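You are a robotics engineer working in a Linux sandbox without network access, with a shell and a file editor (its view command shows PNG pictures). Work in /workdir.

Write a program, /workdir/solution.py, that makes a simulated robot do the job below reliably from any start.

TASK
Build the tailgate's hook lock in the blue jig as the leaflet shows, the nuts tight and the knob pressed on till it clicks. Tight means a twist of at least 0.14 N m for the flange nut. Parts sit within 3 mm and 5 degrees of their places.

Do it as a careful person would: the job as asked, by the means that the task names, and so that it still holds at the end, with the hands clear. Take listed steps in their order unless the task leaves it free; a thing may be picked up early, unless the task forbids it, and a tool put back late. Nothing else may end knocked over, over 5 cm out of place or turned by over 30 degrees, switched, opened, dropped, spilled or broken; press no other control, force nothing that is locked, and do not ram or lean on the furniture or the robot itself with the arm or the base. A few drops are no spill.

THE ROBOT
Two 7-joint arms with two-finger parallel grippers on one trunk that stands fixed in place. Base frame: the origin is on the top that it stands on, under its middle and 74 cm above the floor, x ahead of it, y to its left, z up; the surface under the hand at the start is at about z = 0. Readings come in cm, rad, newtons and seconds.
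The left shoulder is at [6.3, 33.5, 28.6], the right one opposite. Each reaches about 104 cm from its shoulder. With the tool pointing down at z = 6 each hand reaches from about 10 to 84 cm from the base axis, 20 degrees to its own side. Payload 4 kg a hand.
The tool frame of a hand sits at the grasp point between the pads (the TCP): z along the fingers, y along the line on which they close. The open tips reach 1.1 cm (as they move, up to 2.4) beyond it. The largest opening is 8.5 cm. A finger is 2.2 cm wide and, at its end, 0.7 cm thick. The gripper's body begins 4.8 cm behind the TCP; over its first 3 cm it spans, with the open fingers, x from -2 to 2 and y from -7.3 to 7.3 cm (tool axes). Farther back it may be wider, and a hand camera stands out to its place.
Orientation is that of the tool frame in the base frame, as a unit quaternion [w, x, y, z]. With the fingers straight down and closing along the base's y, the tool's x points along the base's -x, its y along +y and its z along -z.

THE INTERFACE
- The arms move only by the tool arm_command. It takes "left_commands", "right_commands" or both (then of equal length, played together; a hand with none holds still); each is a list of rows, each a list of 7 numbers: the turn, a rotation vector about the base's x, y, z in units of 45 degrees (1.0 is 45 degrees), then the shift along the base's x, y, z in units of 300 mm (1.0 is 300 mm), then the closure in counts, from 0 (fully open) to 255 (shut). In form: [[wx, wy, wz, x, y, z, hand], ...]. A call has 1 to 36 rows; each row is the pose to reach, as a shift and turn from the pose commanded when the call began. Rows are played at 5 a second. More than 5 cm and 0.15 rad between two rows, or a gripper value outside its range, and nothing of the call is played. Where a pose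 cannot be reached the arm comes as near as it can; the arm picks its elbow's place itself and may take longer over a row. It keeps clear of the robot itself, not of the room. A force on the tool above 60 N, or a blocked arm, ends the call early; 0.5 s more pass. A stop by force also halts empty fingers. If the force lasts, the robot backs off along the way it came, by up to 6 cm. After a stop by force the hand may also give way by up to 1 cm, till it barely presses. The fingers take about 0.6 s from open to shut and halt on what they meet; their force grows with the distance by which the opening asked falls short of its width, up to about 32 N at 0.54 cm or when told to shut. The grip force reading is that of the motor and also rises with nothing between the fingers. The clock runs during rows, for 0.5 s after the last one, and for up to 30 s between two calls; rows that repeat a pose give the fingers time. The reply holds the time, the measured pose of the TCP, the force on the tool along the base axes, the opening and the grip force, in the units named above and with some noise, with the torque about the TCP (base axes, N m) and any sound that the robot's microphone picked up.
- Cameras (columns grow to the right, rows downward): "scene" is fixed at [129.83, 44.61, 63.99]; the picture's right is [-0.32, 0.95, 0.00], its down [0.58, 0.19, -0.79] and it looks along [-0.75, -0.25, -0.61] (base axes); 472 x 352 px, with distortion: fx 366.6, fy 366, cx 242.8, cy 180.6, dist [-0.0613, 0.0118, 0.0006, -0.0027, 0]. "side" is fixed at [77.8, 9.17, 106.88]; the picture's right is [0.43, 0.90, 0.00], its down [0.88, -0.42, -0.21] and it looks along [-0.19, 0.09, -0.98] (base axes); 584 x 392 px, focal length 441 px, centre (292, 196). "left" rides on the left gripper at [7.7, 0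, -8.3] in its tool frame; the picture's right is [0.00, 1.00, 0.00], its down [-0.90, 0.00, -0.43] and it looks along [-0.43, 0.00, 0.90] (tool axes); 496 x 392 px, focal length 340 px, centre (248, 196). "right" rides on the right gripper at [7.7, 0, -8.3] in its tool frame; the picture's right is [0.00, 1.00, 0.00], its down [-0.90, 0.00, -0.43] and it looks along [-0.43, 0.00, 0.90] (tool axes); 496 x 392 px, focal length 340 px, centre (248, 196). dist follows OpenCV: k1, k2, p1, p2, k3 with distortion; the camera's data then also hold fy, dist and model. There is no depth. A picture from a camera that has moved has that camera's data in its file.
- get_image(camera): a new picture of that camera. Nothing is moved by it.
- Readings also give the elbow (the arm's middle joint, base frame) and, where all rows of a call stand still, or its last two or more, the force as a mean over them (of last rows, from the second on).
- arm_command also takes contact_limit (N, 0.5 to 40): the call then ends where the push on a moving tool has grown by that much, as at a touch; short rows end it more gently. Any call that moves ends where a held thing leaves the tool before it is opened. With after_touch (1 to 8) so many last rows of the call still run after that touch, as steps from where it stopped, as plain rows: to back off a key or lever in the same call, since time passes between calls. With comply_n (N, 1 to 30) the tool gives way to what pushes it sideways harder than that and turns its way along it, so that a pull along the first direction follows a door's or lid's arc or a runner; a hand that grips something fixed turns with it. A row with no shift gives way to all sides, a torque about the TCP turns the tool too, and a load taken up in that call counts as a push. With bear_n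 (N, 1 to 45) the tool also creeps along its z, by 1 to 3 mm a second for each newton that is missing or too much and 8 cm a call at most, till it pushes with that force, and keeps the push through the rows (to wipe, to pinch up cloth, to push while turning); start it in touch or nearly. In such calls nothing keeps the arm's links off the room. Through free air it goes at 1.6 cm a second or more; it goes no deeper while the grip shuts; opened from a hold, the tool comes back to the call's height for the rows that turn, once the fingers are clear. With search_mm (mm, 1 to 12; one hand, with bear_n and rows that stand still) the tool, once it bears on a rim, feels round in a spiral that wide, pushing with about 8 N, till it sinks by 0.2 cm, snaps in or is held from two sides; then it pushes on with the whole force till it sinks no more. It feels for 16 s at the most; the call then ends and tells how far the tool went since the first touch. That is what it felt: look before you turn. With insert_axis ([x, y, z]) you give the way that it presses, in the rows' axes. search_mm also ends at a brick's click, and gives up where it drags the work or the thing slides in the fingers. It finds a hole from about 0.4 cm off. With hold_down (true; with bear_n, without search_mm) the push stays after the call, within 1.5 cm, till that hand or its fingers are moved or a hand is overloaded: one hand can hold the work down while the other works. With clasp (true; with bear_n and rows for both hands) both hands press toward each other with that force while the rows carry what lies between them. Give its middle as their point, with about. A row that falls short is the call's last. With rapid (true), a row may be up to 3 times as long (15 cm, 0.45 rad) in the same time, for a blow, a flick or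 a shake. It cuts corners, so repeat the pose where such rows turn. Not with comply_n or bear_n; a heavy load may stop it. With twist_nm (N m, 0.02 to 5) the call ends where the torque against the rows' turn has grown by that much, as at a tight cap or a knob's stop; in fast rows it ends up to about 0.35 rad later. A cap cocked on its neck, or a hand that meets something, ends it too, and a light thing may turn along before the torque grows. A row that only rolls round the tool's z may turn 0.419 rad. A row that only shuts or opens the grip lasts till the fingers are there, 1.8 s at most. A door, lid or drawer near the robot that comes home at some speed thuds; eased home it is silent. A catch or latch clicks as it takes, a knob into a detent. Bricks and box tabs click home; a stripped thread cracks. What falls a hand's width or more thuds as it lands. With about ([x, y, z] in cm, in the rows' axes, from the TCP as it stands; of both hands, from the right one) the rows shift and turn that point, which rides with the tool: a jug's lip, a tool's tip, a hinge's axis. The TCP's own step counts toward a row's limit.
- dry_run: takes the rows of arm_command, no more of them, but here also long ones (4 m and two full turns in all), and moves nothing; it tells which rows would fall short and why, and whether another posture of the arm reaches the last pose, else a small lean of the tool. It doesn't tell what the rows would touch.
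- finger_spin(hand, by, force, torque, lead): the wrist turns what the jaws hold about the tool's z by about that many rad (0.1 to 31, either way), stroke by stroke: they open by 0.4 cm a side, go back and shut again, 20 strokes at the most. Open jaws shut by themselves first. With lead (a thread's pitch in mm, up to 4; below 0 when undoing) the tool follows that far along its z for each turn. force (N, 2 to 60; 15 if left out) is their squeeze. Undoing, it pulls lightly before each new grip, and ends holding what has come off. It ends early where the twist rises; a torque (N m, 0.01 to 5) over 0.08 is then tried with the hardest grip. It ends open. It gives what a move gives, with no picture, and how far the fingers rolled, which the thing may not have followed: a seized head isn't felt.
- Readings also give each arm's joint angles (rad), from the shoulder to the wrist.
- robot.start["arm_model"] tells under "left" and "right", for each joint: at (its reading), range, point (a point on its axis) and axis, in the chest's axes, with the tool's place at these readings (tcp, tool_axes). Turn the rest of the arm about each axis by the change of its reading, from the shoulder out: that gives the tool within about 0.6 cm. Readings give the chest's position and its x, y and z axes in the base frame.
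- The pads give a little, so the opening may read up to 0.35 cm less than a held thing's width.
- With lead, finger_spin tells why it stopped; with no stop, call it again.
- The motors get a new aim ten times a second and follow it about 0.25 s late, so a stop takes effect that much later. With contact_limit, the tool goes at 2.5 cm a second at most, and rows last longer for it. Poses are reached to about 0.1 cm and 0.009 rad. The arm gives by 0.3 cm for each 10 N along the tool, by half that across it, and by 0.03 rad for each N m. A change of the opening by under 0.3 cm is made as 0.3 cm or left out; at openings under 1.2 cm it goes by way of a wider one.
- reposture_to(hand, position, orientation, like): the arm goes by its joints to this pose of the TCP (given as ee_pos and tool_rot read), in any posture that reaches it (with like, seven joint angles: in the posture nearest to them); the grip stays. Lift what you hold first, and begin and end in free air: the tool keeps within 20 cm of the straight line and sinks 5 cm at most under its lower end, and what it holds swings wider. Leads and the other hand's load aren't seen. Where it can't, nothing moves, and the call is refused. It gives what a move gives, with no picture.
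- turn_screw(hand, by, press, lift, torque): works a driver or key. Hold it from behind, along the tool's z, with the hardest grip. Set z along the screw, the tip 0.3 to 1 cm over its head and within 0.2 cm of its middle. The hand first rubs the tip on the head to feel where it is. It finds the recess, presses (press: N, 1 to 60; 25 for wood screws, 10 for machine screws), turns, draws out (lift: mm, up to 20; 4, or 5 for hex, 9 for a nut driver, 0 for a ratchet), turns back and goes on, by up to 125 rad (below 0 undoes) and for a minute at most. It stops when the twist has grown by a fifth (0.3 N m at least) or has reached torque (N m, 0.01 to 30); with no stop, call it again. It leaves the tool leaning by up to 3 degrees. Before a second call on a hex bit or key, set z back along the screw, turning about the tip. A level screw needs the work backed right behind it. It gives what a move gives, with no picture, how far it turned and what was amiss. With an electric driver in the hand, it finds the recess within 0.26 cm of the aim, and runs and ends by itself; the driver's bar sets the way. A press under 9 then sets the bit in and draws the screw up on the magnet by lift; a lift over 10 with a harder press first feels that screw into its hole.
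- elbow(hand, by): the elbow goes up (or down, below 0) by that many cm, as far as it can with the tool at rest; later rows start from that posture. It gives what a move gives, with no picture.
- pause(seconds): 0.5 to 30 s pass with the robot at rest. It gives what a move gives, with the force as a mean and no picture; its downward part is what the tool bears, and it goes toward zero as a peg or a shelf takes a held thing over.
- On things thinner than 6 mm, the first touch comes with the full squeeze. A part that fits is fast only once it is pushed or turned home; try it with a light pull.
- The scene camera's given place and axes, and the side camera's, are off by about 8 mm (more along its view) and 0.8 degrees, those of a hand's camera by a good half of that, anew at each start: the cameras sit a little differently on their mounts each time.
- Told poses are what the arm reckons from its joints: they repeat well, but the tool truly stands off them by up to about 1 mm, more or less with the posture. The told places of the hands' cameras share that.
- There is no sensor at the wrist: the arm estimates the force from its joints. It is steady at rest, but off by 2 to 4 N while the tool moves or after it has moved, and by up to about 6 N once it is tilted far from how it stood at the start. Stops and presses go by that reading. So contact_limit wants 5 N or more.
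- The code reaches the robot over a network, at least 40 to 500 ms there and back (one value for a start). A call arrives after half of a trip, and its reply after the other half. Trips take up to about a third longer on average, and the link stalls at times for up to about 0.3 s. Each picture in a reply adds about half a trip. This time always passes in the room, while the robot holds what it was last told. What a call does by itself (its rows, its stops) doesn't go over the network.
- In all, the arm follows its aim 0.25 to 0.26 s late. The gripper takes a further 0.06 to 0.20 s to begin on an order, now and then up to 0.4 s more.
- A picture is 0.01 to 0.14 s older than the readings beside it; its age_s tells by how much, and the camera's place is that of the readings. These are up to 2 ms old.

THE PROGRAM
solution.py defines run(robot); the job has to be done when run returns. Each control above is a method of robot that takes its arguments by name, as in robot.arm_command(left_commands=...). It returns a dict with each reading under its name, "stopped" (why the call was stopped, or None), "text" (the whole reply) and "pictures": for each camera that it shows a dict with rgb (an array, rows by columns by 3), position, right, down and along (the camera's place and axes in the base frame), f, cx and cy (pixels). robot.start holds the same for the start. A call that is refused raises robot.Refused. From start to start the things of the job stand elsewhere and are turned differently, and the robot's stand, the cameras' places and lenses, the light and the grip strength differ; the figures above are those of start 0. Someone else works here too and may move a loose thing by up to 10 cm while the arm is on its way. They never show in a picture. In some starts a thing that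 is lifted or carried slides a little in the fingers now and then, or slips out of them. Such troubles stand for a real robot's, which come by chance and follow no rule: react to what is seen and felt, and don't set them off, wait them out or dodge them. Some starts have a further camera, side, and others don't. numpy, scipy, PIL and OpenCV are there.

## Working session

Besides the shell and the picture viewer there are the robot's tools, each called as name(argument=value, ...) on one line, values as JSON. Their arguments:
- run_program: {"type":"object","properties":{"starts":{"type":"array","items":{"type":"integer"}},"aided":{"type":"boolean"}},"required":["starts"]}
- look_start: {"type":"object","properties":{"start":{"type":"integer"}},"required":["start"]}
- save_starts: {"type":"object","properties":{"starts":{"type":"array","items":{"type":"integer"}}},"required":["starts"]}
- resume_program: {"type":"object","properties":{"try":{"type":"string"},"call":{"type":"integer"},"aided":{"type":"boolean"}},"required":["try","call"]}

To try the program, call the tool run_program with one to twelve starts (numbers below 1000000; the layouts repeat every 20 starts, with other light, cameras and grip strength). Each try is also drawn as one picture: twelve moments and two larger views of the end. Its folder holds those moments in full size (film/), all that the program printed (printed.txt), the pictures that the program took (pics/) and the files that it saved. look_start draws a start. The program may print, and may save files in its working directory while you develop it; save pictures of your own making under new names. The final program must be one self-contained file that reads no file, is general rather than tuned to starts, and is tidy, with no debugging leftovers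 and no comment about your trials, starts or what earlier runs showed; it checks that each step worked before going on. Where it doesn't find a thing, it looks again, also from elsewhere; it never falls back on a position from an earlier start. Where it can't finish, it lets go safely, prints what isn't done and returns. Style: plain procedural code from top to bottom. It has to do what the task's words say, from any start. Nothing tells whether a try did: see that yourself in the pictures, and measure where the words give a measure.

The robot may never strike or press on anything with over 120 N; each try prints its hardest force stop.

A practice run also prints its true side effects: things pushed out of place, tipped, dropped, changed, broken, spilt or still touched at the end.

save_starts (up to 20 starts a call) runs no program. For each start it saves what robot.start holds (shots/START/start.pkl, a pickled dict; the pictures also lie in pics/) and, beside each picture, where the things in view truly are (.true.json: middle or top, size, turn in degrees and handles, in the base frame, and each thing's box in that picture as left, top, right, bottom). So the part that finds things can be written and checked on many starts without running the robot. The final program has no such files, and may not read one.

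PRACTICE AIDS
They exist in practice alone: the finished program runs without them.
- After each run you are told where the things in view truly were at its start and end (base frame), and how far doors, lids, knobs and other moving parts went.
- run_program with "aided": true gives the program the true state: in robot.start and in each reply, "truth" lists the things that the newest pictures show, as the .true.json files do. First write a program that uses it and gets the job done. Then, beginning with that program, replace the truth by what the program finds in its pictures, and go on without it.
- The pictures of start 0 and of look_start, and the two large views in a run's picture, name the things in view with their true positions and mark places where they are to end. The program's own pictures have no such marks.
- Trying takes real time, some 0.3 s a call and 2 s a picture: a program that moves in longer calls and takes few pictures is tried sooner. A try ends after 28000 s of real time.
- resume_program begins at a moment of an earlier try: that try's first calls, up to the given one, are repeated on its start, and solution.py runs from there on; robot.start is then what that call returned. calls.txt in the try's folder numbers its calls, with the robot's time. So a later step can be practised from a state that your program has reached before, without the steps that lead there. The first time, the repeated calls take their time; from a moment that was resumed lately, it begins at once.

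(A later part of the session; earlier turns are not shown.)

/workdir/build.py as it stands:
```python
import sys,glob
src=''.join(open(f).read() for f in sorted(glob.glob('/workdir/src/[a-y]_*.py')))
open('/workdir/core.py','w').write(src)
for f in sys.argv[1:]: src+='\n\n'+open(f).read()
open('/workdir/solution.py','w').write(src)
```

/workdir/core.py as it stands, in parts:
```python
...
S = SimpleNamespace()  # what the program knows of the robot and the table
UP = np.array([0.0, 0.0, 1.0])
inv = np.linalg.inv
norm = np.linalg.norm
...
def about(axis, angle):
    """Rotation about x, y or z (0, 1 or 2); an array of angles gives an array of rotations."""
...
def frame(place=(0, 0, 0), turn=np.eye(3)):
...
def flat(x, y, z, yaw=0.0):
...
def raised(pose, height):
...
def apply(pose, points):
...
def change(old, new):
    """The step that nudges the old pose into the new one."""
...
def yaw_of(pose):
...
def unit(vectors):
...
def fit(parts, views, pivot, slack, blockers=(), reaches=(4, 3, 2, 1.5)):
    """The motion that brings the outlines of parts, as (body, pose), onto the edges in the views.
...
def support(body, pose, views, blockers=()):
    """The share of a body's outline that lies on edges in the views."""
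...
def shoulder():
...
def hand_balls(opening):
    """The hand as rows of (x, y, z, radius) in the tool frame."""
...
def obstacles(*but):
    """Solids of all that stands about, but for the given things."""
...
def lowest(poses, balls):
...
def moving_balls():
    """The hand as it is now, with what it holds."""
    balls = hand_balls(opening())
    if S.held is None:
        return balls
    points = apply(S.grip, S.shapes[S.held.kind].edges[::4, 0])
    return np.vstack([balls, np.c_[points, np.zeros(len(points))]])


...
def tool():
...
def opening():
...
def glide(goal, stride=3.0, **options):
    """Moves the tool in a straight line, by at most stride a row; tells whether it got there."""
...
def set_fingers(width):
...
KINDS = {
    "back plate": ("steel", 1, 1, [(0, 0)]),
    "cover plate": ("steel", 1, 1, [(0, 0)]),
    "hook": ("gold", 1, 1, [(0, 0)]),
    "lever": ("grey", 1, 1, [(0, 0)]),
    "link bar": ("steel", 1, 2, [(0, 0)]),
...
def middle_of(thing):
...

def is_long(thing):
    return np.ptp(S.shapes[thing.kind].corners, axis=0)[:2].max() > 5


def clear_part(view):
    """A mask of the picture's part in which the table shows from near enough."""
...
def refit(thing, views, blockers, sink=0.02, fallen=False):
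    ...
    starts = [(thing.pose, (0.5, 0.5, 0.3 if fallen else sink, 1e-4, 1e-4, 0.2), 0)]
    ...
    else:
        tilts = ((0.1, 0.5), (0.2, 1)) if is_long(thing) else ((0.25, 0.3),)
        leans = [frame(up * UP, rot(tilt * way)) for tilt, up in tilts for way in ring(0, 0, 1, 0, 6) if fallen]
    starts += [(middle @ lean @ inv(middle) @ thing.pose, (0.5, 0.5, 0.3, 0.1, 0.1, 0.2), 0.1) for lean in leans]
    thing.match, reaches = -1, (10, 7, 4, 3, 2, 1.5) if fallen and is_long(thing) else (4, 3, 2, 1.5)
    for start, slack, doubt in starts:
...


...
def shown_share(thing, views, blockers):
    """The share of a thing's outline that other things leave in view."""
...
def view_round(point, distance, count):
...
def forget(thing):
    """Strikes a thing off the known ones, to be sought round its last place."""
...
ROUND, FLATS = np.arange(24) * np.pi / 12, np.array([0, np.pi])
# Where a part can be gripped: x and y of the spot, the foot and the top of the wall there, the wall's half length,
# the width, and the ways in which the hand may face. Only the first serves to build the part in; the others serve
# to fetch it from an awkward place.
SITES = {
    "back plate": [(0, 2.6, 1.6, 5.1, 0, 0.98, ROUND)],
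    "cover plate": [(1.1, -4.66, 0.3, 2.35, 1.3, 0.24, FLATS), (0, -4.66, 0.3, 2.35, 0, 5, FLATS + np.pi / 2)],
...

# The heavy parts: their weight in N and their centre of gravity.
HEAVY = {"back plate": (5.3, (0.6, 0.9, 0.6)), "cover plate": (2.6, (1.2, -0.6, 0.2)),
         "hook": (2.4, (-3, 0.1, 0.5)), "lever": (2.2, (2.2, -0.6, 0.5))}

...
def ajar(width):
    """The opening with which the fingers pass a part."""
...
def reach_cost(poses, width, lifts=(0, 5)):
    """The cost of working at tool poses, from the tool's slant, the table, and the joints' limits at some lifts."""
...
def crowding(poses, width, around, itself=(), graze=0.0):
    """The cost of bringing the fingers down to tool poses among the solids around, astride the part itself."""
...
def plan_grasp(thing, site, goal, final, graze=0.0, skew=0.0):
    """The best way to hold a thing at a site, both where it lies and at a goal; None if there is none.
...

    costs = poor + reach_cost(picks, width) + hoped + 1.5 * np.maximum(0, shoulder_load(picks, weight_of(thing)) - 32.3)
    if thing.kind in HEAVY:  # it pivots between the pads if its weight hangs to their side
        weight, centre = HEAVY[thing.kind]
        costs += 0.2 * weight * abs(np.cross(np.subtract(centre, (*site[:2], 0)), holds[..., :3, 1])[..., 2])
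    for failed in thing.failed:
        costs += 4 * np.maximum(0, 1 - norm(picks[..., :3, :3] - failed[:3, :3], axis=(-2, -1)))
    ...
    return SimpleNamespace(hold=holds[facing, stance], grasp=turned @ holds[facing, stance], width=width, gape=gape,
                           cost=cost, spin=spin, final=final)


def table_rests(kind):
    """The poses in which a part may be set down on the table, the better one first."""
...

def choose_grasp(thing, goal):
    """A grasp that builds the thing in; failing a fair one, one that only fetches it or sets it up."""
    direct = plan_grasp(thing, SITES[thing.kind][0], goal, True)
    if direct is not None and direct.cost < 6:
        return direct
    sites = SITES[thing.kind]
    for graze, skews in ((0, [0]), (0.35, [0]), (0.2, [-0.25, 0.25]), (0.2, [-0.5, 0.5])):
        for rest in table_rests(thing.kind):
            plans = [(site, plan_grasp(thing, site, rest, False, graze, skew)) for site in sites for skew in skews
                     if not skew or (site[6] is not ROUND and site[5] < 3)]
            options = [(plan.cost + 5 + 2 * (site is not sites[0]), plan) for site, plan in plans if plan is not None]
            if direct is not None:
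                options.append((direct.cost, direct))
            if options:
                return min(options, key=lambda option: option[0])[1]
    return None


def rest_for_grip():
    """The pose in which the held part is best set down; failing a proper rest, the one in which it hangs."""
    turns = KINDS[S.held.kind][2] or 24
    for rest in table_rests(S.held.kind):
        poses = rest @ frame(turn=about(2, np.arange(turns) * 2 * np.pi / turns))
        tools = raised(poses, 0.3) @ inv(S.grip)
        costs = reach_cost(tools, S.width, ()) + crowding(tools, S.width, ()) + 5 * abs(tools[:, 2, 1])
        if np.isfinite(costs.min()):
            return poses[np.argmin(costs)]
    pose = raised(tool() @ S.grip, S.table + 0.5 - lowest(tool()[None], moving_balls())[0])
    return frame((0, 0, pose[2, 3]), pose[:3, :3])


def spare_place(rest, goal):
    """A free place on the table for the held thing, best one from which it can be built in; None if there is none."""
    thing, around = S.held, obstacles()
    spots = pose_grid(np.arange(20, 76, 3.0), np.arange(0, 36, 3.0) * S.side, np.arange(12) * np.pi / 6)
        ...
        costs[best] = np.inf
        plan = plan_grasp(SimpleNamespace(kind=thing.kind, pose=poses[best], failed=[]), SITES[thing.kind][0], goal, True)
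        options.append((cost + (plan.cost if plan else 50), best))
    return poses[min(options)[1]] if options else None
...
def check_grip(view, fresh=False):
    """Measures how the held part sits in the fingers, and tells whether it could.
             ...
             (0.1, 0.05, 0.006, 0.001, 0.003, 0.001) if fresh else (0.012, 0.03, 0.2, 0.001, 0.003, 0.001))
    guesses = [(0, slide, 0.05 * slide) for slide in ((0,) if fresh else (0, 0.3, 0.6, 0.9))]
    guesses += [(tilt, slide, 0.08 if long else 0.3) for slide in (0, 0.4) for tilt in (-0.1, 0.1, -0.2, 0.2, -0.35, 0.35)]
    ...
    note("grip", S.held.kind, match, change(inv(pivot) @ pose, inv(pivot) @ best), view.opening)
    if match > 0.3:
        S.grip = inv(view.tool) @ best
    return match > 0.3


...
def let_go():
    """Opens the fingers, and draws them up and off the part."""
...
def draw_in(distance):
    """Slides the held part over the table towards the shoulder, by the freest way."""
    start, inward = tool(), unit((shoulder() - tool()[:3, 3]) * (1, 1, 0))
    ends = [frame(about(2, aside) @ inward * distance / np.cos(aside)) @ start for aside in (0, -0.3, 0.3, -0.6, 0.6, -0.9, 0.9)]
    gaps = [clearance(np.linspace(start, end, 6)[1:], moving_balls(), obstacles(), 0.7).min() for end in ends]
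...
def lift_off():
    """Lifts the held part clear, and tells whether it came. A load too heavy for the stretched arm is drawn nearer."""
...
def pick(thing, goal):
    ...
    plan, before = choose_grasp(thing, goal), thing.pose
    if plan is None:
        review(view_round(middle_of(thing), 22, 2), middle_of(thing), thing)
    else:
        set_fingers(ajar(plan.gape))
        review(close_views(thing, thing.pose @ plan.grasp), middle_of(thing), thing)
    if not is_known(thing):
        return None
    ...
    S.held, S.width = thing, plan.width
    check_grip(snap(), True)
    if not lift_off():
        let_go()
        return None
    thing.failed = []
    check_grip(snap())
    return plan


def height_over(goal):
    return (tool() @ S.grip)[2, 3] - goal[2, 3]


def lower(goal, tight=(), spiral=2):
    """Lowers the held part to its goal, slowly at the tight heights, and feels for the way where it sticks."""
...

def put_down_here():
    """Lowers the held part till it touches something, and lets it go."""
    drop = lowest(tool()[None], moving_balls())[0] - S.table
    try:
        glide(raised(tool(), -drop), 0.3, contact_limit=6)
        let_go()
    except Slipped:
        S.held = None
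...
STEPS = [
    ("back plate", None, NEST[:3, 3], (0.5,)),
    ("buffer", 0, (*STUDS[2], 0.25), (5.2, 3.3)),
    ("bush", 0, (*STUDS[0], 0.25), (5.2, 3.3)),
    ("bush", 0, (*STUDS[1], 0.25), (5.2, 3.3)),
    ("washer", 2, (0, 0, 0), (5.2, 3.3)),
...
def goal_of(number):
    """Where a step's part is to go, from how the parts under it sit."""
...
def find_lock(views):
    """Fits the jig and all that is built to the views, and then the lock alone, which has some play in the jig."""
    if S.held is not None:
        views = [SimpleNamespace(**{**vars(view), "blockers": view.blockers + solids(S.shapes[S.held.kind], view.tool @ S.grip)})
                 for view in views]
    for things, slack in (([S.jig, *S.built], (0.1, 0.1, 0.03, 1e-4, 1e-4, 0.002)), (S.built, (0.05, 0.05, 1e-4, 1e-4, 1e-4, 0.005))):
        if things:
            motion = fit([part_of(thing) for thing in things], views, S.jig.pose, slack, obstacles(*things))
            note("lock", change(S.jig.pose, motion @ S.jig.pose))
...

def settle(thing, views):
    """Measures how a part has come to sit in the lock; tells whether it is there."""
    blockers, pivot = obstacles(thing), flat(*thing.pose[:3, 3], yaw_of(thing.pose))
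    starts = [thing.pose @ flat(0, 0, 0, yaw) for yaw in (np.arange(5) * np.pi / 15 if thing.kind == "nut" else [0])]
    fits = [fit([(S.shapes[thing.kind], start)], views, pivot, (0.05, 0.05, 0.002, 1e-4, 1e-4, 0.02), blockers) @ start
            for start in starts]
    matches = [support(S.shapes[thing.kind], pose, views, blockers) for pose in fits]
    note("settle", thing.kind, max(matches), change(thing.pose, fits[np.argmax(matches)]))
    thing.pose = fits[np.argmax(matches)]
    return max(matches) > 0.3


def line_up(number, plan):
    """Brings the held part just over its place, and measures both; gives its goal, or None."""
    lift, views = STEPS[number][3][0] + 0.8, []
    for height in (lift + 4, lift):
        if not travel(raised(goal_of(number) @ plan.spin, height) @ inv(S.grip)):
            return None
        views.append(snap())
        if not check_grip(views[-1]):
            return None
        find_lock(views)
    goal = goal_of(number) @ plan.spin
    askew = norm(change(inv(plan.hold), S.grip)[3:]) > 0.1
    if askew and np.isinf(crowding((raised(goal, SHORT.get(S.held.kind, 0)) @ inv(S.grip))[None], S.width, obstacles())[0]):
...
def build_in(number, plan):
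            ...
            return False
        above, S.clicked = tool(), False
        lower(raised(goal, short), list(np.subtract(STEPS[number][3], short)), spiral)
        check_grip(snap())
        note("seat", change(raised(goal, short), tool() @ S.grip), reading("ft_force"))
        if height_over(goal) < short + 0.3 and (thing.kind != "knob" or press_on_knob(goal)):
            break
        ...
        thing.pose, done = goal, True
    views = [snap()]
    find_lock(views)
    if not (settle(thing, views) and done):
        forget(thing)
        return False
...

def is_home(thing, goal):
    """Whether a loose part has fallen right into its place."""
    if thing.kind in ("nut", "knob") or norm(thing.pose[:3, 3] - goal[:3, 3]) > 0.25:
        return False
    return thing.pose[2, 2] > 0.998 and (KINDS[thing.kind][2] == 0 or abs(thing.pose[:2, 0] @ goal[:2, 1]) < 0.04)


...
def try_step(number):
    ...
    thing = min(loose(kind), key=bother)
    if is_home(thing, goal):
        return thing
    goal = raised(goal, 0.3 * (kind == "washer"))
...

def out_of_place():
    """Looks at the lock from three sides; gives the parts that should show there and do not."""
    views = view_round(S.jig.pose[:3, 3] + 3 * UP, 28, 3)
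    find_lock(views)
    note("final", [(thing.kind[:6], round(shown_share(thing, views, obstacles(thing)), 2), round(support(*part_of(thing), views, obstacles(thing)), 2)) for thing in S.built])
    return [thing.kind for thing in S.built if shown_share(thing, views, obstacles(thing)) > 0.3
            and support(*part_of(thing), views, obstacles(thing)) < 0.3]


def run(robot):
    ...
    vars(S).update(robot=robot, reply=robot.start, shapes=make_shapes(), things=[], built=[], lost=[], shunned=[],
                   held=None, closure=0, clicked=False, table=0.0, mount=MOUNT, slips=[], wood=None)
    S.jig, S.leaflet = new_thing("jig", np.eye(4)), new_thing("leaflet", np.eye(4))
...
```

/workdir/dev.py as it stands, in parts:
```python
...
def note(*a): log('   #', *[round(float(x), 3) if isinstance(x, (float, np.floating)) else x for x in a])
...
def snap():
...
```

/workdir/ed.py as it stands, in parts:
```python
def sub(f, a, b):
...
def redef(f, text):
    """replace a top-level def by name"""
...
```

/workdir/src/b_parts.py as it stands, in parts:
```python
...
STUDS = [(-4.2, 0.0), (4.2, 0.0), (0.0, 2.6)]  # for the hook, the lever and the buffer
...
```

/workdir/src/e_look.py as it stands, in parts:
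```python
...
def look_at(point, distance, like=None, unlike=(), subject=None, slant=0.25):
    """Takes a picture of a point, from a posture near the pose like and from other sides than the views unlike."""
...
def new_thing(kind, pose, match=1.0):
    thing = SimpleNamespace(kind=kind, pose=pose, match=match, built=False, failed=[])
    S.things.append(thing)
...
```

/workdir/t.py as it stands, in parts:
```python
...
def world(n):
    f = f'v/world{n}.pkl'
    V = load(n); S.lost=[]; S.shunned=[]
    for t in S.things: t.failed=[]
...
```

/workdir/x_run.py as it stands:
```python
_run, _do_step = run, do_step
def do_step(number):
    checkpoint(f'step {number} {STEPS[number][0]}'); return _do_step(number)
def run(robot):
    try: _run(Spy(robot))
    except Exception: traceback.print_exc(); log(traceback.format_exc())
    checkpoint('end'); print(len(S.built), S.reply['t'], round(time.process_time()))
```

```bash
cd /workdir && cat > e.py <<'E'
from ed import *
sub('f', '''def is_long(thing):
    return np.ptp(S.shapes[thing.kind].corners, axis=0)[:2].max() > 5


''', '')
sub('f', 'if is_long(thing) else ((0.25, 0.3),)', 'if thing.kind in HEAVY else ((0.25, 0.3),)')
sub('f', 'if fallen and is_long(thing) else', 'if fallen and thing.kind in HEAVY else')

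# ---- grasp balance
sub('g', '''# the width, and the ways in which the hand may face. Only the first serves to build the part in; the others serve
# to fetch it from an awkward place.
SITES = {
    "back plate": [(0, 2.6, 1.6, 5.1, 0, 0.98, ROUND)],''', '''# the width, and the ways in which the hand may face. A part is built in by its first site, the back plate by any;
# the others serve to fetch it from an awkward place.
SITES = {
    "back plate": [(*STUDS[k], 1.6, 5.1, 0, 0.98, ROUND) for k in (2, 1, 0)],''')
sub('g', '''    if thing.kind in HEAVY:  # it pivots between the pads if its weight hangs to their side
        weight, centre = HEAVY[thing.kind]
        costs += 0.2 * weight * abs(np.cross(np.subtract(centre, (*site[:2], 0)), holds[..., :3, 1])[..., 2])
''', '''    weight, centre = HEAVY.get(thing.kind, (0, (0, 0)))
    arm = weight * np.array([*np.subtract(centre, site[:2]), 0])
    moment = abs(np.cross(arm, holds[..., :3, 1])[..., 2])
    pivots = (site[6] is ROUND) & (moment > 3.5)  # a stud turns between the pads if much weight hangs to their side
    costs += 0.2 * moment + 0.04 * norm(arm) + 30 * pivots
''')
sub('g', 'cost=cost, spin=spin, final=final)', 'cost=cost, spin=spin, final=final, pivots=pivots[facing, stance])')
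sub('g', '''HEAVY = {"back plate": (5.3, (0.6, 0.9, 0.6)), "cover plate": (2.6, (1.2, -0.6, 0.2)),
         "hook": (2.4, (-3, 0.1, 0.5)), "lever": (2.2, (2.2, -0.6, 0.5))}''', '''HEAVY = {"back plate": (5.3, (0.6, 0.9)), "cover plate": (2.6, (1.2, -0.6)),
         "hook": (2.4, (-3, 0.1)), "lever": (2.2, (2.2, -0.6))}''')
sub('g', '''

# The heavy parts''', '''
# The heavy parts''')
redef('g', '''
def choose_grasp(thing, goal):
    """A grasp that builds the thing in; failing a fair one, one that only fetches it or sets it up."""
    direct, sites = direct_grasp(thing, goal), SITES[thing.kind]
    if direct is not None and direct.cost < 6:
        return direct
    for graze, skews in ((0, [0]), (0.35, [0]), (0.2, [-0.25, 0.25]), (0.2, [-0.5, 0.5])):
        for rest in table_rests(thing.kind):
            plans = [(site, plan_grasp(thing, site, rest, False, graze, skew)) for site in sites for skew in skews
                     if not skew or (site[6] is not ROUND and site[5] < 3)]
            options = [(plan.cost + 5 + 2 * (site is not sites[0]), plan) for site, plan in plans if plan is not None]
            if direct is not None:
                options.append((direct.cost, direct))
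            if options:
                return min(options, key=lambda option: option[0])[1]
    return None
''')
sub('g', '''def choose_grasp(thing, goal):''', '''def direct_grasp(thing, goal):
    """The best grasp that builds the thing in; None if there is none."""
    plans = [plan_grasp(thing, site, goal, True) for site in SITES[thing.kind][:3 if thing.kind == "back plate" else 1]]
    return min((plan for plan in plans if plan is not None), key=lambda plan: plan.cost, default=None)


def choose_grasp(thing, goal):''')
sub('g', '''        plan = plan_grasp(SimpleNamespace(kind=thing.kind, pose=poses[best], failed=[]), SITES[thing.kind][0], goal, True)
''', '''        plan = direct_grasp(SimpleNamespace(kind=thing.kind, pose=poses[best], failed=[]), goal)
''')
redef('g', '''
def rest_for_grip():
    """The pose in which the held part is best set down: a proper rest, or else one tipped as little as can be."""
    corners, turns = S.shapes[S.held.kind].corners, KINDS[S.held.kind][2] or 24
    spins = frame(turn=about(2, np.arange(turns) * 2 * np.pi / turns))
    for tilt in np.arange(9) * 0.15:
        for rest in table_rests(S.held.kind):
            tools = np.vstack([rest @ spins @ inv(S.grip) @ frame(turn=about(1, way)) for way in (tilt, -tilt)])
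            tools[:, 2, 3] += S.table - apply(tools @ S.grip, corners)[..., 2].min(1)
            over_it = raised(tools, 0.3)
            costs = reach_cost(over_it, S.width, ()) + crowding(over_it, S.width, ()) + 5 * abs(tools[:, 2, 1])
            if np.isfinite(costs.min()):
                return tools[np.argmin(costs)] @ S.grip
    pose = raised(tool() @ S.grip, S.table + 0.5 - lowest(tool()[None], moving_balls())[0])
    return frame((0, 0, pose[2, 3]), pose[:3, :3])
''')

# ---- handling
sub('d', '''    """The hand as it is now, with what it holds."""''', '''    """The hand as it is now, with what it holds; that takes more room while its seat in the fingers is in doubt."""''')
sub('d', 'np.c_[points, np.zeros(len(points))]', 'np.c_[points, np.full(len(points), S.doubt)]')
sub('r', 'held=None, closure=0,', 'held=None, doubt=0.0, closure=0,')
sub('h', '((0,) if fresh else (0, 0.3, 0.6, 0.9))]', '((0,) if fresh else (0, 0.3, 0.6, 0.9, 1.2, 1.5))]')
sub('h', '''    if match > 0.3:
        S.grip = inv(view.tool) @ best
    return match > 0.3
''', '''    measured = match > (0.55 if long else 0.35)
    S.grip, S.doubt = (inv(view.tool) @ best, 0.0) if measured else (S.grip, 1.5 * long * (not fresh))
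    return measured
''')
sub('h', '''    """Slides the held part over the table towards the shoulder, by the freest way."""
    start, inward = tool(), unit((shoulder() - tool()[:3, 3]) * (1, 1, 0))
''', '''    """Slides the held part over the table towards the middle of the arm's reach, by the freest way."""
    start, inward = tool(), (shoulder() - tool()[:3, 3]) * (1, 1, 0)
    inward = unit(inward) * np.sign(norm(inward) - 45)
''')
sub('h', '''    if plan is None:
        return None
    set_fingers(ajar(plan.gape))
    note(''', '''    if plan is None:
        if len(thing.failed) > 2:
            forget(thing)
        return None
    set_fingers(ajar(plan.gape))
    note(''')
sub('h', '''    check_grip(snap(), True)
    if not lift_off():
        let_go()
        return None
    thing.failed = []
    check_grip(snap())
    return plan
''', '''    check_grip(snap(), True)
    if plan.pivots and len(thing.failed) < 4:
        for _ in range(3):
            draw_in(2)
        let_go()
    elif not lift_off():
        let_go()
    elif not check_grip(snap()):
        put_down_here()
    else:
        thing.failed = []
    return None if S.held is None else plan
''')
redef('h', '''
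def put_down_here():
    """Lowers the held part till it touches something, and lets it go."""
    drop = lowest(tool()[None], hand_balls(opening()))[0] - S.table - 0.2
    glide(raised(tool(), -drop), 0.3, contact_limit=6)
    let_go()
''')

# ---- building in
redef('i', '''
def settle(thing, views):
    """Measures how a part has come to sit in the lock; gives how well it then matches the views."""
    body, blockers, pivot = S.shapes[thing.kind], obstacles(thing), flat(*thing.pose[:3, 3], yaw_of(thing.pose))
    starts = [thing.pose @ flat(0, 0, 0, k * np.pi / 15) for k in range(5 if thing.kind == "nut" else 1)]
    fits = [fit([(body, start)], views, pivot, (0.05, 0.05, 0.002, 1e-4, 1e-4, 0.02), blockers) @ start
            for start in starts]
    matches = [support(body, pose, views, blockers) for pose in fits]
    note("settle", thing.kind, max(matches), change(thing.pose, fits[np.argmax(matches)]))
    thing.pose = fits[np.argmax(matches)]
    return max(matches)


def sits_home(thing):
    """Looks whether a part that was just let go is in its place; where that is in doubt, from two more sides."""
    views, place = [snap()], thing.pose
    find_lock(views)
    if settle(thing, views) > 0.7:
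        return True
    thing.pose = place
    for _ in range(2):
        views += look_at(middle_of(thing), 22, unlike=views, subject=thing, slant=0.45)
    return settle(thing, views) > (0.4 if thing.kind in ("nut", "knob") else 0.55)
''')
sub('i', '''    views = [snap()]
    find_lock(views)
    if not (settle(thing, views) and done):
''', '''    if not (done and sits_home(thing)):
''')
sub('i', '''        above, S.clicked = tool(), False
        lower(raised(goal, short), list(np.subtract(STEPS[number][3], short)), spiral)
''', '''        above, S.clicked = tool(), False
        aside = 0.07 * min(thing.tries, 1) * about(2, 2.4 * thing.tries)[0]  # a new try aims a little elsewhere
        thing.tries += 1
        lower(frame(aside + short * UP) @ goal, list(np.subtract(STEPS[number][3], short)), spiral)
''')
sub('e', 'built=False, failed=[])', 'built=False, failed=[], tries=0)')
redef('i', '''
def is_home(thing, goal):
    """Whether a part is within 3 mm and 5 degrees of its place."""
    askew = KINDS[thing.kind][2] in (1, 2) and abs(thing.pose[:2, 0] @ goal[:2, 1]) > 0.08
    return norm(thing.pose[:3, 3] - goal[:3, 3]) < 0.28 and thing.pose[2, 2] > 0.998 and not askew
''')
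sub('i', '''    if is_home(thing, goal):
''', '''    if kind not in ("nut", "knob") and is_home(thing, goal):
''')
redef('r', '''
def out_of_place():
    """Looks at the lock from three sides; gives the parts that should show in their places there and do not."""
    views = view_round(S.jig.pose[:3, 3] + 3 * UP, 28, 3)
    find_lock(views)
    return [thing.kind for number, thing in enumerate(S.built) if shown_share(thing, views, obstacles(thing)) > 0.3
            and not (settle(thing, views) > 0.35 and is_home(thing, goal_of(number)))]
''')
sub('r', '''    if S.held is not None:
        put_down_here()
''', '''    if S.held is not None:
        try:
            put_down_here()
        except Slipped:
            S.held = None
''')
E
python e.py && python build.py dev.py x_run.py && sed -i 's/S.lost=\[\]; S.shunned=\[\]/S.lost=[]; S.shunned=[]; S.doubt=0/' t.py && (python t.py 0 2 4 5 6 7 8 9 10 > o1.txt 2>&1 & python t.py 1 3 11 12 13 14 15 16 17 18 > o2.txt 2>&1; wait; cat o1.txt o2.txt | cut -c1-420)
```

```text
0 18s S:hook[89,17] c4.3 l32 | >[73,8] c3.1 l-0
2 32s back plate[85,2] c5.7 l56 | S:lever[92,33] c2.8 l56 w1 | >[70,23] c1.0 l0 | hook[83,19] c5.0 l16 | S:collar[5,7] c7.8 l-48 | >[41,-0] c0.5 l0 | S:safety pin[27,18] c0.4 l-7 | >[38,3] c2.6 l-17
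4 16s back plate[96,7] c9.9 l56 | S:lever[84,32] c1.8 l16 w1 | >[57,2] c1.0 l-0 | S:hook[83,19] c3.0 l16 | >[53,3] c3.1 l-0 | S:nut[9,12] c1.1 l-16 | >[29,0] c0.0 l0 | S:nut[11,24] c2.6 l-32 | >[32,3] c0.0 l-0 | S:nut[11,19] c1.8 l-24 | >[29,-0] c0.0 l-0
5 20s S:lever[90,30] c2.4 l32 w1 | >[31,3] c1.3 l-0 | hook[77,23] c5.5 l16 | S:nut[20,21] c1.3 l-16 | >[32,3] c0.0 l-0 | S:nut[19,27] c2.0 l-24 | >[35,3] c0.0 l-0
6 15s back plate[91,-2] c7.1 l48 | hook[81,28] c5.0 l16
7 13s back plate[90,3] c37.0 l64 | S:nut[6,13] c2.7 l-32 | >[32,3] c0.0 l-0 | S:nut[8,25] c3.1 l-40 | >[32,3] c0.0 l-0
8 29s S:lever[93,25] c4.2 l32 | >[72,10] c1.0 l0 | S:nut[7,13] c2.2 l-24 | >[29,6] c0.0 l0 | S:nut[27,23] c0.4 l-8 | >[59,27] c0.0 l0
9 37s S:lever[94,32] c5.0 l32 | >[57,3] c1.0 l0 | S:nut[0,23] c4.0 l-48 | >[26,-0] c0.0 l0 | S:safety pin[27,25] c0.7 l-17 | slow 16 | >[38,3] c2.5 l-41
10 31s S:lever[90,26] c2.2 l24 w1 | >[55,0] c1.3 l-0 | S:nut[25,21] c0.5 l-8 | >[41,3] c0.0 l0 | S:safety pin[33,19] c0.3 l-3 | slow 16 | >[41,3] c2.4 l57
1 36s S:lever[18,-26] c2.7 l-24 w1 | >[46,-2] c1.0 l-0 | S:cover plate[77,-12] c1.2 l8 | >[25,1] c0.5 l0 | S:nut[92,-16] c2.0 l40 | >[53,-3] c0.0 l-0 | S:safety pin[93,-26] c1.2 l39 | >[51,-2] c2.0 l-25
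3 29s S:cover plate[81,-10] c3.2 l24 w5 | >[22,1] c0.5 l-0 | S:safety pin[87,-29] c4.9 l32 | >[51,-2] c2.0 l-25
11 28s S:lever[86,28] c2.2 l24 w1 | >[57,2] c1.0 l0 | S:hook[73,30] c1.2 l-0 | >[57,1] c3.1 l0 | safety pin[5,20] c5.5 l17
12 14s hook[23,-28] c5.8 l-16
13 15s S:hook[14,-22] c4.9 l-24 | >[30,-7] c3.1 l0 | S:nut[88,-37] c1.4 l32 w1.95 | >[53,-3] c0.0 l0
14 12s back plate[86,9] c6.6 l48 | S:nut[24,26] c1.1 l-16 | >[35,3] c0.0 l0
15 35s S:lever[91,24] c2.4 l32 w1 | >[57,3] c1.0 l0 | collar[9,1] c5.6 l40 | S:nut[19,19] c1.1 l-16 | >[29,0] c0.0 l0 | S:safety pin[31,28] c3.3 l12 | slow 16 | >[33,2] c2.6 l-25
16 28s S:lever[6,-21] c4.8 l-32 w2.75 | >[22,-2] c1.0 l-0 | S:nut[100,-17] c2.4 l56 | >[44,0] c0.0 l0 | S:safety pin[88,-18] c1.2 l40 | >[51,-2] c2.4 l-17
17 19s hook[24,-24] c5.3 l-16 | S:cover plate[80,5] c5.8 l40 w5 | >[75,-2] c2.1 l16 | S:nut[92,-35] c1.8 l32 | >[56,-3] c0.0 l-0
18 16s S:nut[6,26] c3.5 l-40 w1.95 | >[29,6] c0.0 l0 | S:safety pin[1,9] c10.0 l40 | >[59,27] c2.7 l-17
```

run_program(starts=[26,30,27,34,44,47])

```text
start 26: the program ran to its end; ended at 1672 s after 579 calls; force stops 0; side effects: none; picture: runs/025_start26/film.png
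truly, at the start (base frame, cm): back plate middle [91.1, -1.7, 2.8], turned 71.0 degrees; lock hook middle [81.0, 28.3, 0.5], turned 168.0 degrees; lock lever middle [75.5, 13.5, 1.4], turned -21.0 degrees; link bar middle [60.7, 28.5, 0.4], turned 63.0 degrees; pivot bush middle [36.0, 23.5, 1.7], turned 37.0 degrees; thrust washer middle [51.1, 31.0, 1.4], turned 174.0 degrees; spacer collar middle [18.2, 25.3, 0.9], turned 16.0 degrees; link pin middle [27.5, 33.0, 3.9], turned 180.0 degrees; pivot bush middle [28.1, 17.3, 1.7], turned -103.0 degrees; thrust washer middle [45.4, 31.3, 1.4], turned -180.0 degrees; spacer collar middle [6.8, 20.5, 0.9], turned -25.0 degrees; link pin middle [22.0, 33.0, 3.9], turned -180.0 degrees; rubber buffer middle [69.7, 35.3, 1.7], turned -134.0 degrees; cover plate middle [20.2, -5.7, 1.2], turned 72.0 degrees; safety pin middle [33.7, 13.3, 1.3], turned -79.0 degrees; flange nut middle [50.8, 26.3, 0.7], turned -29.0 degrees
truly, at the end (base frame, cm): back plate middle [49.2, 15.8, 3.8], turned 180.0 degrees; lock hook middle [58.0, 16.4, 2.2], turned -180.0 degrees; lock lever middle [42.3, 17.1, 3.1], turned 179.0 degrees; link bar middle [50.0, 18.8, 3.1], turned -179.0 degrees; pivot bush middle [54.2, 15.7, 2.9], turned 50.0 degrees; thrust washer middle [54.2, 15.7, 1.5], turned 68.0 degrees; spacer collar middle [54.2, 15.7, 3.6], turned 106.0 degrees; link pin middle [53.4, 18.9, 3.1], turned 120.0 degrees; pivot bush middle [45.9, 15.7, 3.0], turned 58.0 degrees; thrust washer middle [45.9, 15.7, 1.5], turned 60.0 degrees; spacer collar middle [45.8, 15.7, 3.6], turned -63.0 degrees; rubber buffer middle [50.0, 13.1, 3.0], turned 77.0 degrees; cover plate middle [48.8, 16.2, 5.8], turned 180.0 degrees; safety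 pin middle [42.8, 15.7, 4.0], turned -20.0 degrees; flange nut middle [54.2, 15.7, 5.6], turned 72.0 degrees; flange nut middle [50.0, 13.1, 5.6], turned -50.0 degrees
The lock is built.
19 1672.3 110

start 30: the program ran to its end; ended at 1479 s after 567 calls; force stops 0; side effects: none; picture: runs/025_start30/film.png
truly, at the start (base frame, cm): back plate middle [85.3, 7.1, 2.8], turned -105.0 degrees; lock hook middle [76.7, 24.7, 0.5], turned 179.0 degrees; lock lever middle [90.1, 25.6, 1.4], turned 90.0 degrees; link bar middle [60.3, 28.3, 0.4], turned 67.0 degrees; pivot bush middle [30.3, 25.0, 1.7], turned -142.0 degrees; thrust washer middle [51.0, 31.5, 1.4], turned 180.0 degrees; spacer collar middle [24.9, 27.0, 0.9], turned 81.0 degrees; link pin middle [27.5, 33.0, 3.9], turned 180.0 degrees; pivot bush middle [35.3, 36.1, 1.7], turned -142.0 degrees; thrust washer middle [45.0, 31.5, 1.4], turned 180.0 degrees; spacer collar middle [-0.3, 23.5, 0.9], turned 47.0 degrees; link pin middle [22.0, 33.0, 3.9], turned -180.0 degrees; rubber buffer middle [39.6, 5.1, 1.7], turned -38.0 degrees; cover plate middle [19.9, 8.1, 1.2], turned -180.0 degrees; safety pin middle [32.8, 19.5, 1.3], turned -100.0 degrees; flange nut middle [25.2, 20.6, 0.7], turned -2.0 degrees
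truly, at the end (base frame, cm): back plate middle [49.2, 15.9, 3.8], turned 180.0 degrees; lock hook middle [58.0, 16.4, 2.2], turned -180.0 degrees; lock lever middle [42.2, 17.0, 3.1], turned -180.0 degrees; link bar middle [50.0, 19.0, 3.1], turned -1.0 degrees; pivot bush middle [45.8, 15.7, 3.0], turned -132.0 degrees; thrust washer middle [54.2, 15.7, 1.5], turned 59.0 degrees; spacer collar middle [54.2, 15.7, 3.6], turned -147.0 degrees; link pin middle [46.6, 19.0, 3.1], turned 33.0 degrees; pivot bush middle [54.2, 15.6, 2.9], turned -172.0 degrees; thrust washer middle [45.8, 15.7, 1.5], turned 30.0 degrees; link pin middle [53.4, 18.8, 3.1], turned 146.0 degrees; rubber buffer middle [50.0, 13.1, 3.0], turned -1.0 degrees; cover plate middle [48.7, 16.2, 5.8], turned 179.0 degrees; safety pin middle [32.7, 8.7, 2.9], turned -41.0 degrees; flange nut middle [50.0, 13.1, 5.6], turned 12.0 degrees; flange nut middle [54.2, 15.7, 5.6], turned -168.0 degrees
Not built in: safety pin, knob
17 1478.5 135

start 27: the program ran to its end; ended at 1910 s after 640 calls; force stops 0; side effects: none; picture: runs/025_start27/film.png
truly, at the start (base frame, cm): back plate middle [90.3, 2.8, 2.8], turned -160.0 degrees; lock hook middle [76.4, 18.7, 0.5], turned 155.0 degrees; lock lever middle [77.7, 31.8, 1.4], turned 25.0 degrees; link bar middle [37.3, 30.2, 0.4], turned -85.0 degrees; pivot bush middle [29.8, 38.1, 1.7], turned -168.0 degrees; thrust washer middle [51.4, 32.1, 1.4], turned 179.0 degrees; spacer collar middle [27.7, 28.7, 0.9], turned -99.0 degrees; link pin middle [27.5, 33.0, 3.9], turned 180.0 degrees; pivot bush middle [15.3, 24.9, 1.7], turned -45.0 degrees; thrust washer middle [45.0, 31.5, 1.4], turned 180.0 degrees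; spacer collar middle [47.4, 25.2, 0.9], turned -105.0 degrees; link pin middle [22.0, 33.0, 3.9], turned -180.0 degrees; rubber buffer middle [53.0, 5.1, 1.7], turned -72.0 degrees; cover plate middle [22.6, 9.3, 1.2], turned 180.0 degrees; safety pin middle [26.9, 21.9, 0.8], turned 154.0 degrees; flange nut middle [18.9, -3.0, 0.7], turned 174.0 degrees
truly, at the end (base frame, cm): back plate middle [49.2, 15.9, 3.8], turned 179.0 degrees; lock hook middle [57.9, 16.4, 2.2], turned 180.0 degrees; lock lever middle [42.3, 17.1, 3.1], turned 179.0 degrees; link bar middle [50.0, 19.0, 3.1], turned 0.0 degrees; pivot bush middle [54.2, 15.7, 2.9], turned 13.0 degrees; thrust washer middle [54.2, 15.7, 1.5], turned 165.0 degrees; spacer collar middle [45.8, 15.7, 3.6], turned 59.0 degrees; link pin middle [53.4, 18.9, 3.1], turned 149.0 degrees; pivot bush middle [45.8, 15.8, 3.0], turned 90.0 degrees; thrust washer middle [45.9, 15.8, 1.5], turned 14.0 degrees; spacer collar middle [54.2, 15.6, 3.6], turned 74.0 degrees; link pin middle [46.6, 18.9, 3.1], turned 36.0 degrees; rubber buffer middle [50.0, 13.1, 3.0], turned -44.0 degrees; cover plate middle [48.8, 16.2, 5.8], turned 179.0 degrees; safety pin middle [42.8, 15.8, 4.0], turned 123.0 degrees; flange nut middle [54.2, 15.7, 5.6], turned -167.0 degrees
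The lock is built.
19 1910.0 124

start 34: the program ran to its end; ended at 1707 s after 611 calls; force stops 0; side effects: none; picture: runs/025_start34/film.png
truly, at the start (base frame, cm): back plate middle [86.4, 9.0, 2.8], turned -159.0 degrees; lock hook middle [77.1, 27.1, 0.5], turned 176.0 degrees; lock lever middle [79.9, 36.2, 1.4], turned -174.0 degrees; link bar middle [68.9, 9.4, 0.4], turned 35.0 degrees; pivot bush middle [15.6, 22.8, 1.7], turned 155.0 degrees; thrust washer middle [51.0, 31.5, 1.4], turned 180.0 degrees; spacer collar middle [10.6, 26.0, 0.9], turned -138.0 degrees; link pin middle [27.5, 33.0, 3.9], turned 180.0 degrees; pivot bush middle [58.1, 28.0, 1.7], turned -152.0 degrees; thrust washer middle [45.4, 31.9, 1.4], turned -175.0 degrees; spacer collar middle [32.2, 35.9, 0.9], turned -75.0 degrees; link pin middle [22.0, 33.0, 3.9], turned -180.0 degrees; rubber buffer middle [65.8, 37.4, 1.7], turned -95.0 degrees; cover plate middle [14.6, -3.5, 1.2], turned -143.0 degrees; safety pin middle [36.9, 30.5, 0.8], turned -51.0 degrees; flange nut middle [24.1, 25.6, 0.7], turned 31.0 degrees
truly, at the end (base frame, cm): back plate middle [49.2, 15.8, 3.8], turned 180.0 degrees; lock hook middle [57.9, 16.4, 2.2], turned 180.0 degrees; lock lever middle [42.2, 17.0, 3.1], turned -179.0 degrees; link bar middle [49.9, 19.0, 3.1], turned 180.0 degrees; pivot bush middle [45.8, 15.8, 3.0], turned 56.0 degrees; thrust washer middle [54.1, 15.7, 1.5], turned -78.0 degrees; spacer collar middle [45.7, 15.8, 3.6], turned -34.0 degrees; link pin middle [53.3, 18.9, 3.1], turned 123.0 degrees; pivot bush middle [54.2, 15.7, 2.9], turned 5.0 degrees; thrust washer middle [45.8, 15.7, 1.5], turned -91.0 degrees; spacer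 collar middle [54.2, 15.7, 3.6], turned -54.0 degrees; link pin middle [46.5, 19.0, 3.1], turned 34.0 degrees; rubber buffer middle [50.0, 13.1, 3.0], turned 88.0 degrees; cover plate middle [48.7, 16.1, 5.8], turned 180.0 degrees; safety pin middle [42.7, 15.6, 4.0], turned 176.0 degrees; flange nut middle [50.0, 13.1, 5.6], turned 72.0 degrees
The lock is built.
19 1706.6 101

start 44: the program ran to its end; ended at 1720 s after 630 calls; force stops 0; side effects: none; picture: runs/025_start44/film.png
truly, at the start (base frame, cm): back plate middle [95.5, 7.2, 2.8], turned 179.0 degrees; lock hook middle [82.8, 19.1, 0.5], turned -11.0 degrees; lock lever middle [83.7, 31.8, 1.4], turned -102.0 degrees; link bar middle [68.5, 0.3, 0.4], turned 12.0 degrees; pivot bush middle [47.3, 26.4, 1.7], turned 135.0 degrees; thrust washer middle [56.2, 31.2, 1.4], turned -177.0 degrees; spacer collar middle [15.0, 34.8, 0.9], turned 32.0 degrees; link pin middle [32.5, 33.0, 3.9], turned 180.0 degrees; pivot bush middle [22.1, 22.0, 1.7], turned 168.0 degrees; thrust washer middle [50.0, 31.5, 1.4], turned 180.0 degrees; spacer collar middle [43.2, 31.7, 0.9], turned -41.0 degrees; link pin middle [27.0, 33.0, 3.9], turned -180.0 degrees; rubber buffer middle [53.1, -0.4, 1.7], turned -53.0 degrees; cover plate middle [22.9, 8.2, 1.2], turned 46.0 degrees; safety pin middle [35.7, 21.2, 0.8], turned -163.0 degrees; flange nut middle [8.6, 12.4, 0.7], turned -146.0 degrees
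truly, at the end (base frame, cm): back plate middle [54.2, 15.8, 3.8], turned 180.0 degrees; lock hook middle [63.0, 16.4, 2.2], turned 180.0 degrees; lock lever middle [47.3, 17.0, 3.1], turned -179.0 degrees; link bar middle [55.0, 18.9, 3.1], turned -1.0 degrees; pivot bush middle [59.2, 15.7, 2.9], turned -26.0 degrees; thrust washer middle [59.2, 15.7, 1.5], turned -44.0 degrees; link pin middle [51.6, 19.0, 3.1], turned 91.0 degrees; pivot bush middle [50.8, 15.7, 3.0], turned 34.0 degrees; thrust washer middle [50.8, 15.7, 1.5], turned -46.0 degrees; spacer collar middle [59.2, 15.7, 3.6], turned 153.0 degrees; rubber buffer middle [55.0, 13.0, 3.0], turned -56.0 degrees; cover plate middle [53.8, 16.1, 5.8], turned 180.0 degrees; safety pin middle [47.7, 15.8, 4.0], turned 113.0 degrees; flange nut middle [59.2, 15.6, 5.6], turned 12.0 degrees; flange nut middle [55.0, 13.1, 5.6], turned -107.0 degrees; flange nut middle [50.8, 15.7, 5.6], turned 14.0 degrees
The lock is built.
19 1719.8 67

start 47: the program ran to its end; ended at 368 s after 199 calls; force stops 0; side effects: none; picture: runs/025_start47/film.png
truly, at the start (base frame, cm): back plate middle [90.3, 2.8, 2.8], turned -160.0 degrees; lock hook middle [76.4, 18.7, 0.5], turned 155.0 degrees; lock lever middle [77.7, 31.8, 1.4], turned 25.0 degrees; link bar middle [37.3, 30.2, 0.4], turned -85.0 degrees; pivot bush middle [29.8, 38.1, 1.7], turned -168.0 degrees; thrust washer middle [51.4, 32.1, 1.4], turned 179.0 degrees; spacer collar middle [27.7, 28.7, 0.9], turned -99.0 degrees; link pin middle [27.5, 33.0, 3.9], turned 180.0 degrees; pivot bush middle [15.3, 24.9, 1.7], turned -45.0 degrees; thrust washer middle [45.0, 31.5, 1.4], turned 180.0 degrees; spacer collar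 middle [47.4, 25.2, 0.9], turned -105.0 degrees; link pin middle [22.0, 33.0, 3.9], turned -180.0 degrees; rubber buffer middle [53.0, 5.1, 1.7], turned -72.0 degrees; cover plate middle [22.6, 9.3, 1.2], turned 180.0 degrees; safety pin middle [26.9, 21.9, 0.8], turned 154.0 degrees; flange nut middle [18.9, -3.0, 0.7], turned 174.0 degrees
truly, at the end (base frame, cm): back plate middle [53.2, 1.0, 4.8], turned 163.0 degrees; lock hook middle [76.4, 18.7, 0.5], turned 155.0 degrees; lock lever middle [77.7, 31.8, 1.4], turned 25.0 degrees; link bar middle [37.3, 30.2, 0.4], turned -85.0 degrees; pivot bush middle [29.8, 38.1, 1.7], turned -168.0 degrees; thrust washer middle [51.4, 32.1, 1.4], turned 179.0 degrees; spacer collar middle [27.7, 28.7, 0.9], turned -99.0 degrees; link pin middle [27.5, 33.0, 3.9], turned 180.0 degrees; pivot bush middle [15.3, 24.9, 1.7], turned -45.0 degrees; thrust washer middle [45.0, 31.5, 1.4], turned 180.0 degrees; spacer collar middle [47.4, 25.2, 0.9], turned -105.0 degrees; link pin middle [22.0, 33.0, 3.9], turned -180.0 degrees; rubber buffer middle [53.0, 5.1, 1.7], turned -78.0 degrees; cover plate middle [22.6, 9.3, 1.2], turned 180.0 degrees; safety pin middle [26.9, 21.9, 0.8], turned 154.0 degrees; flange nut middle [18.9, -3.0, 0.7], turned 174.0 degrees
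Not built in: back plate, buffer, bush, bush, washer, washer, lever, hook, link bar, link pin, link pin, collar, collar, cover plate, nut, nut, nut, safety pin, knob
0 368.3 77
```

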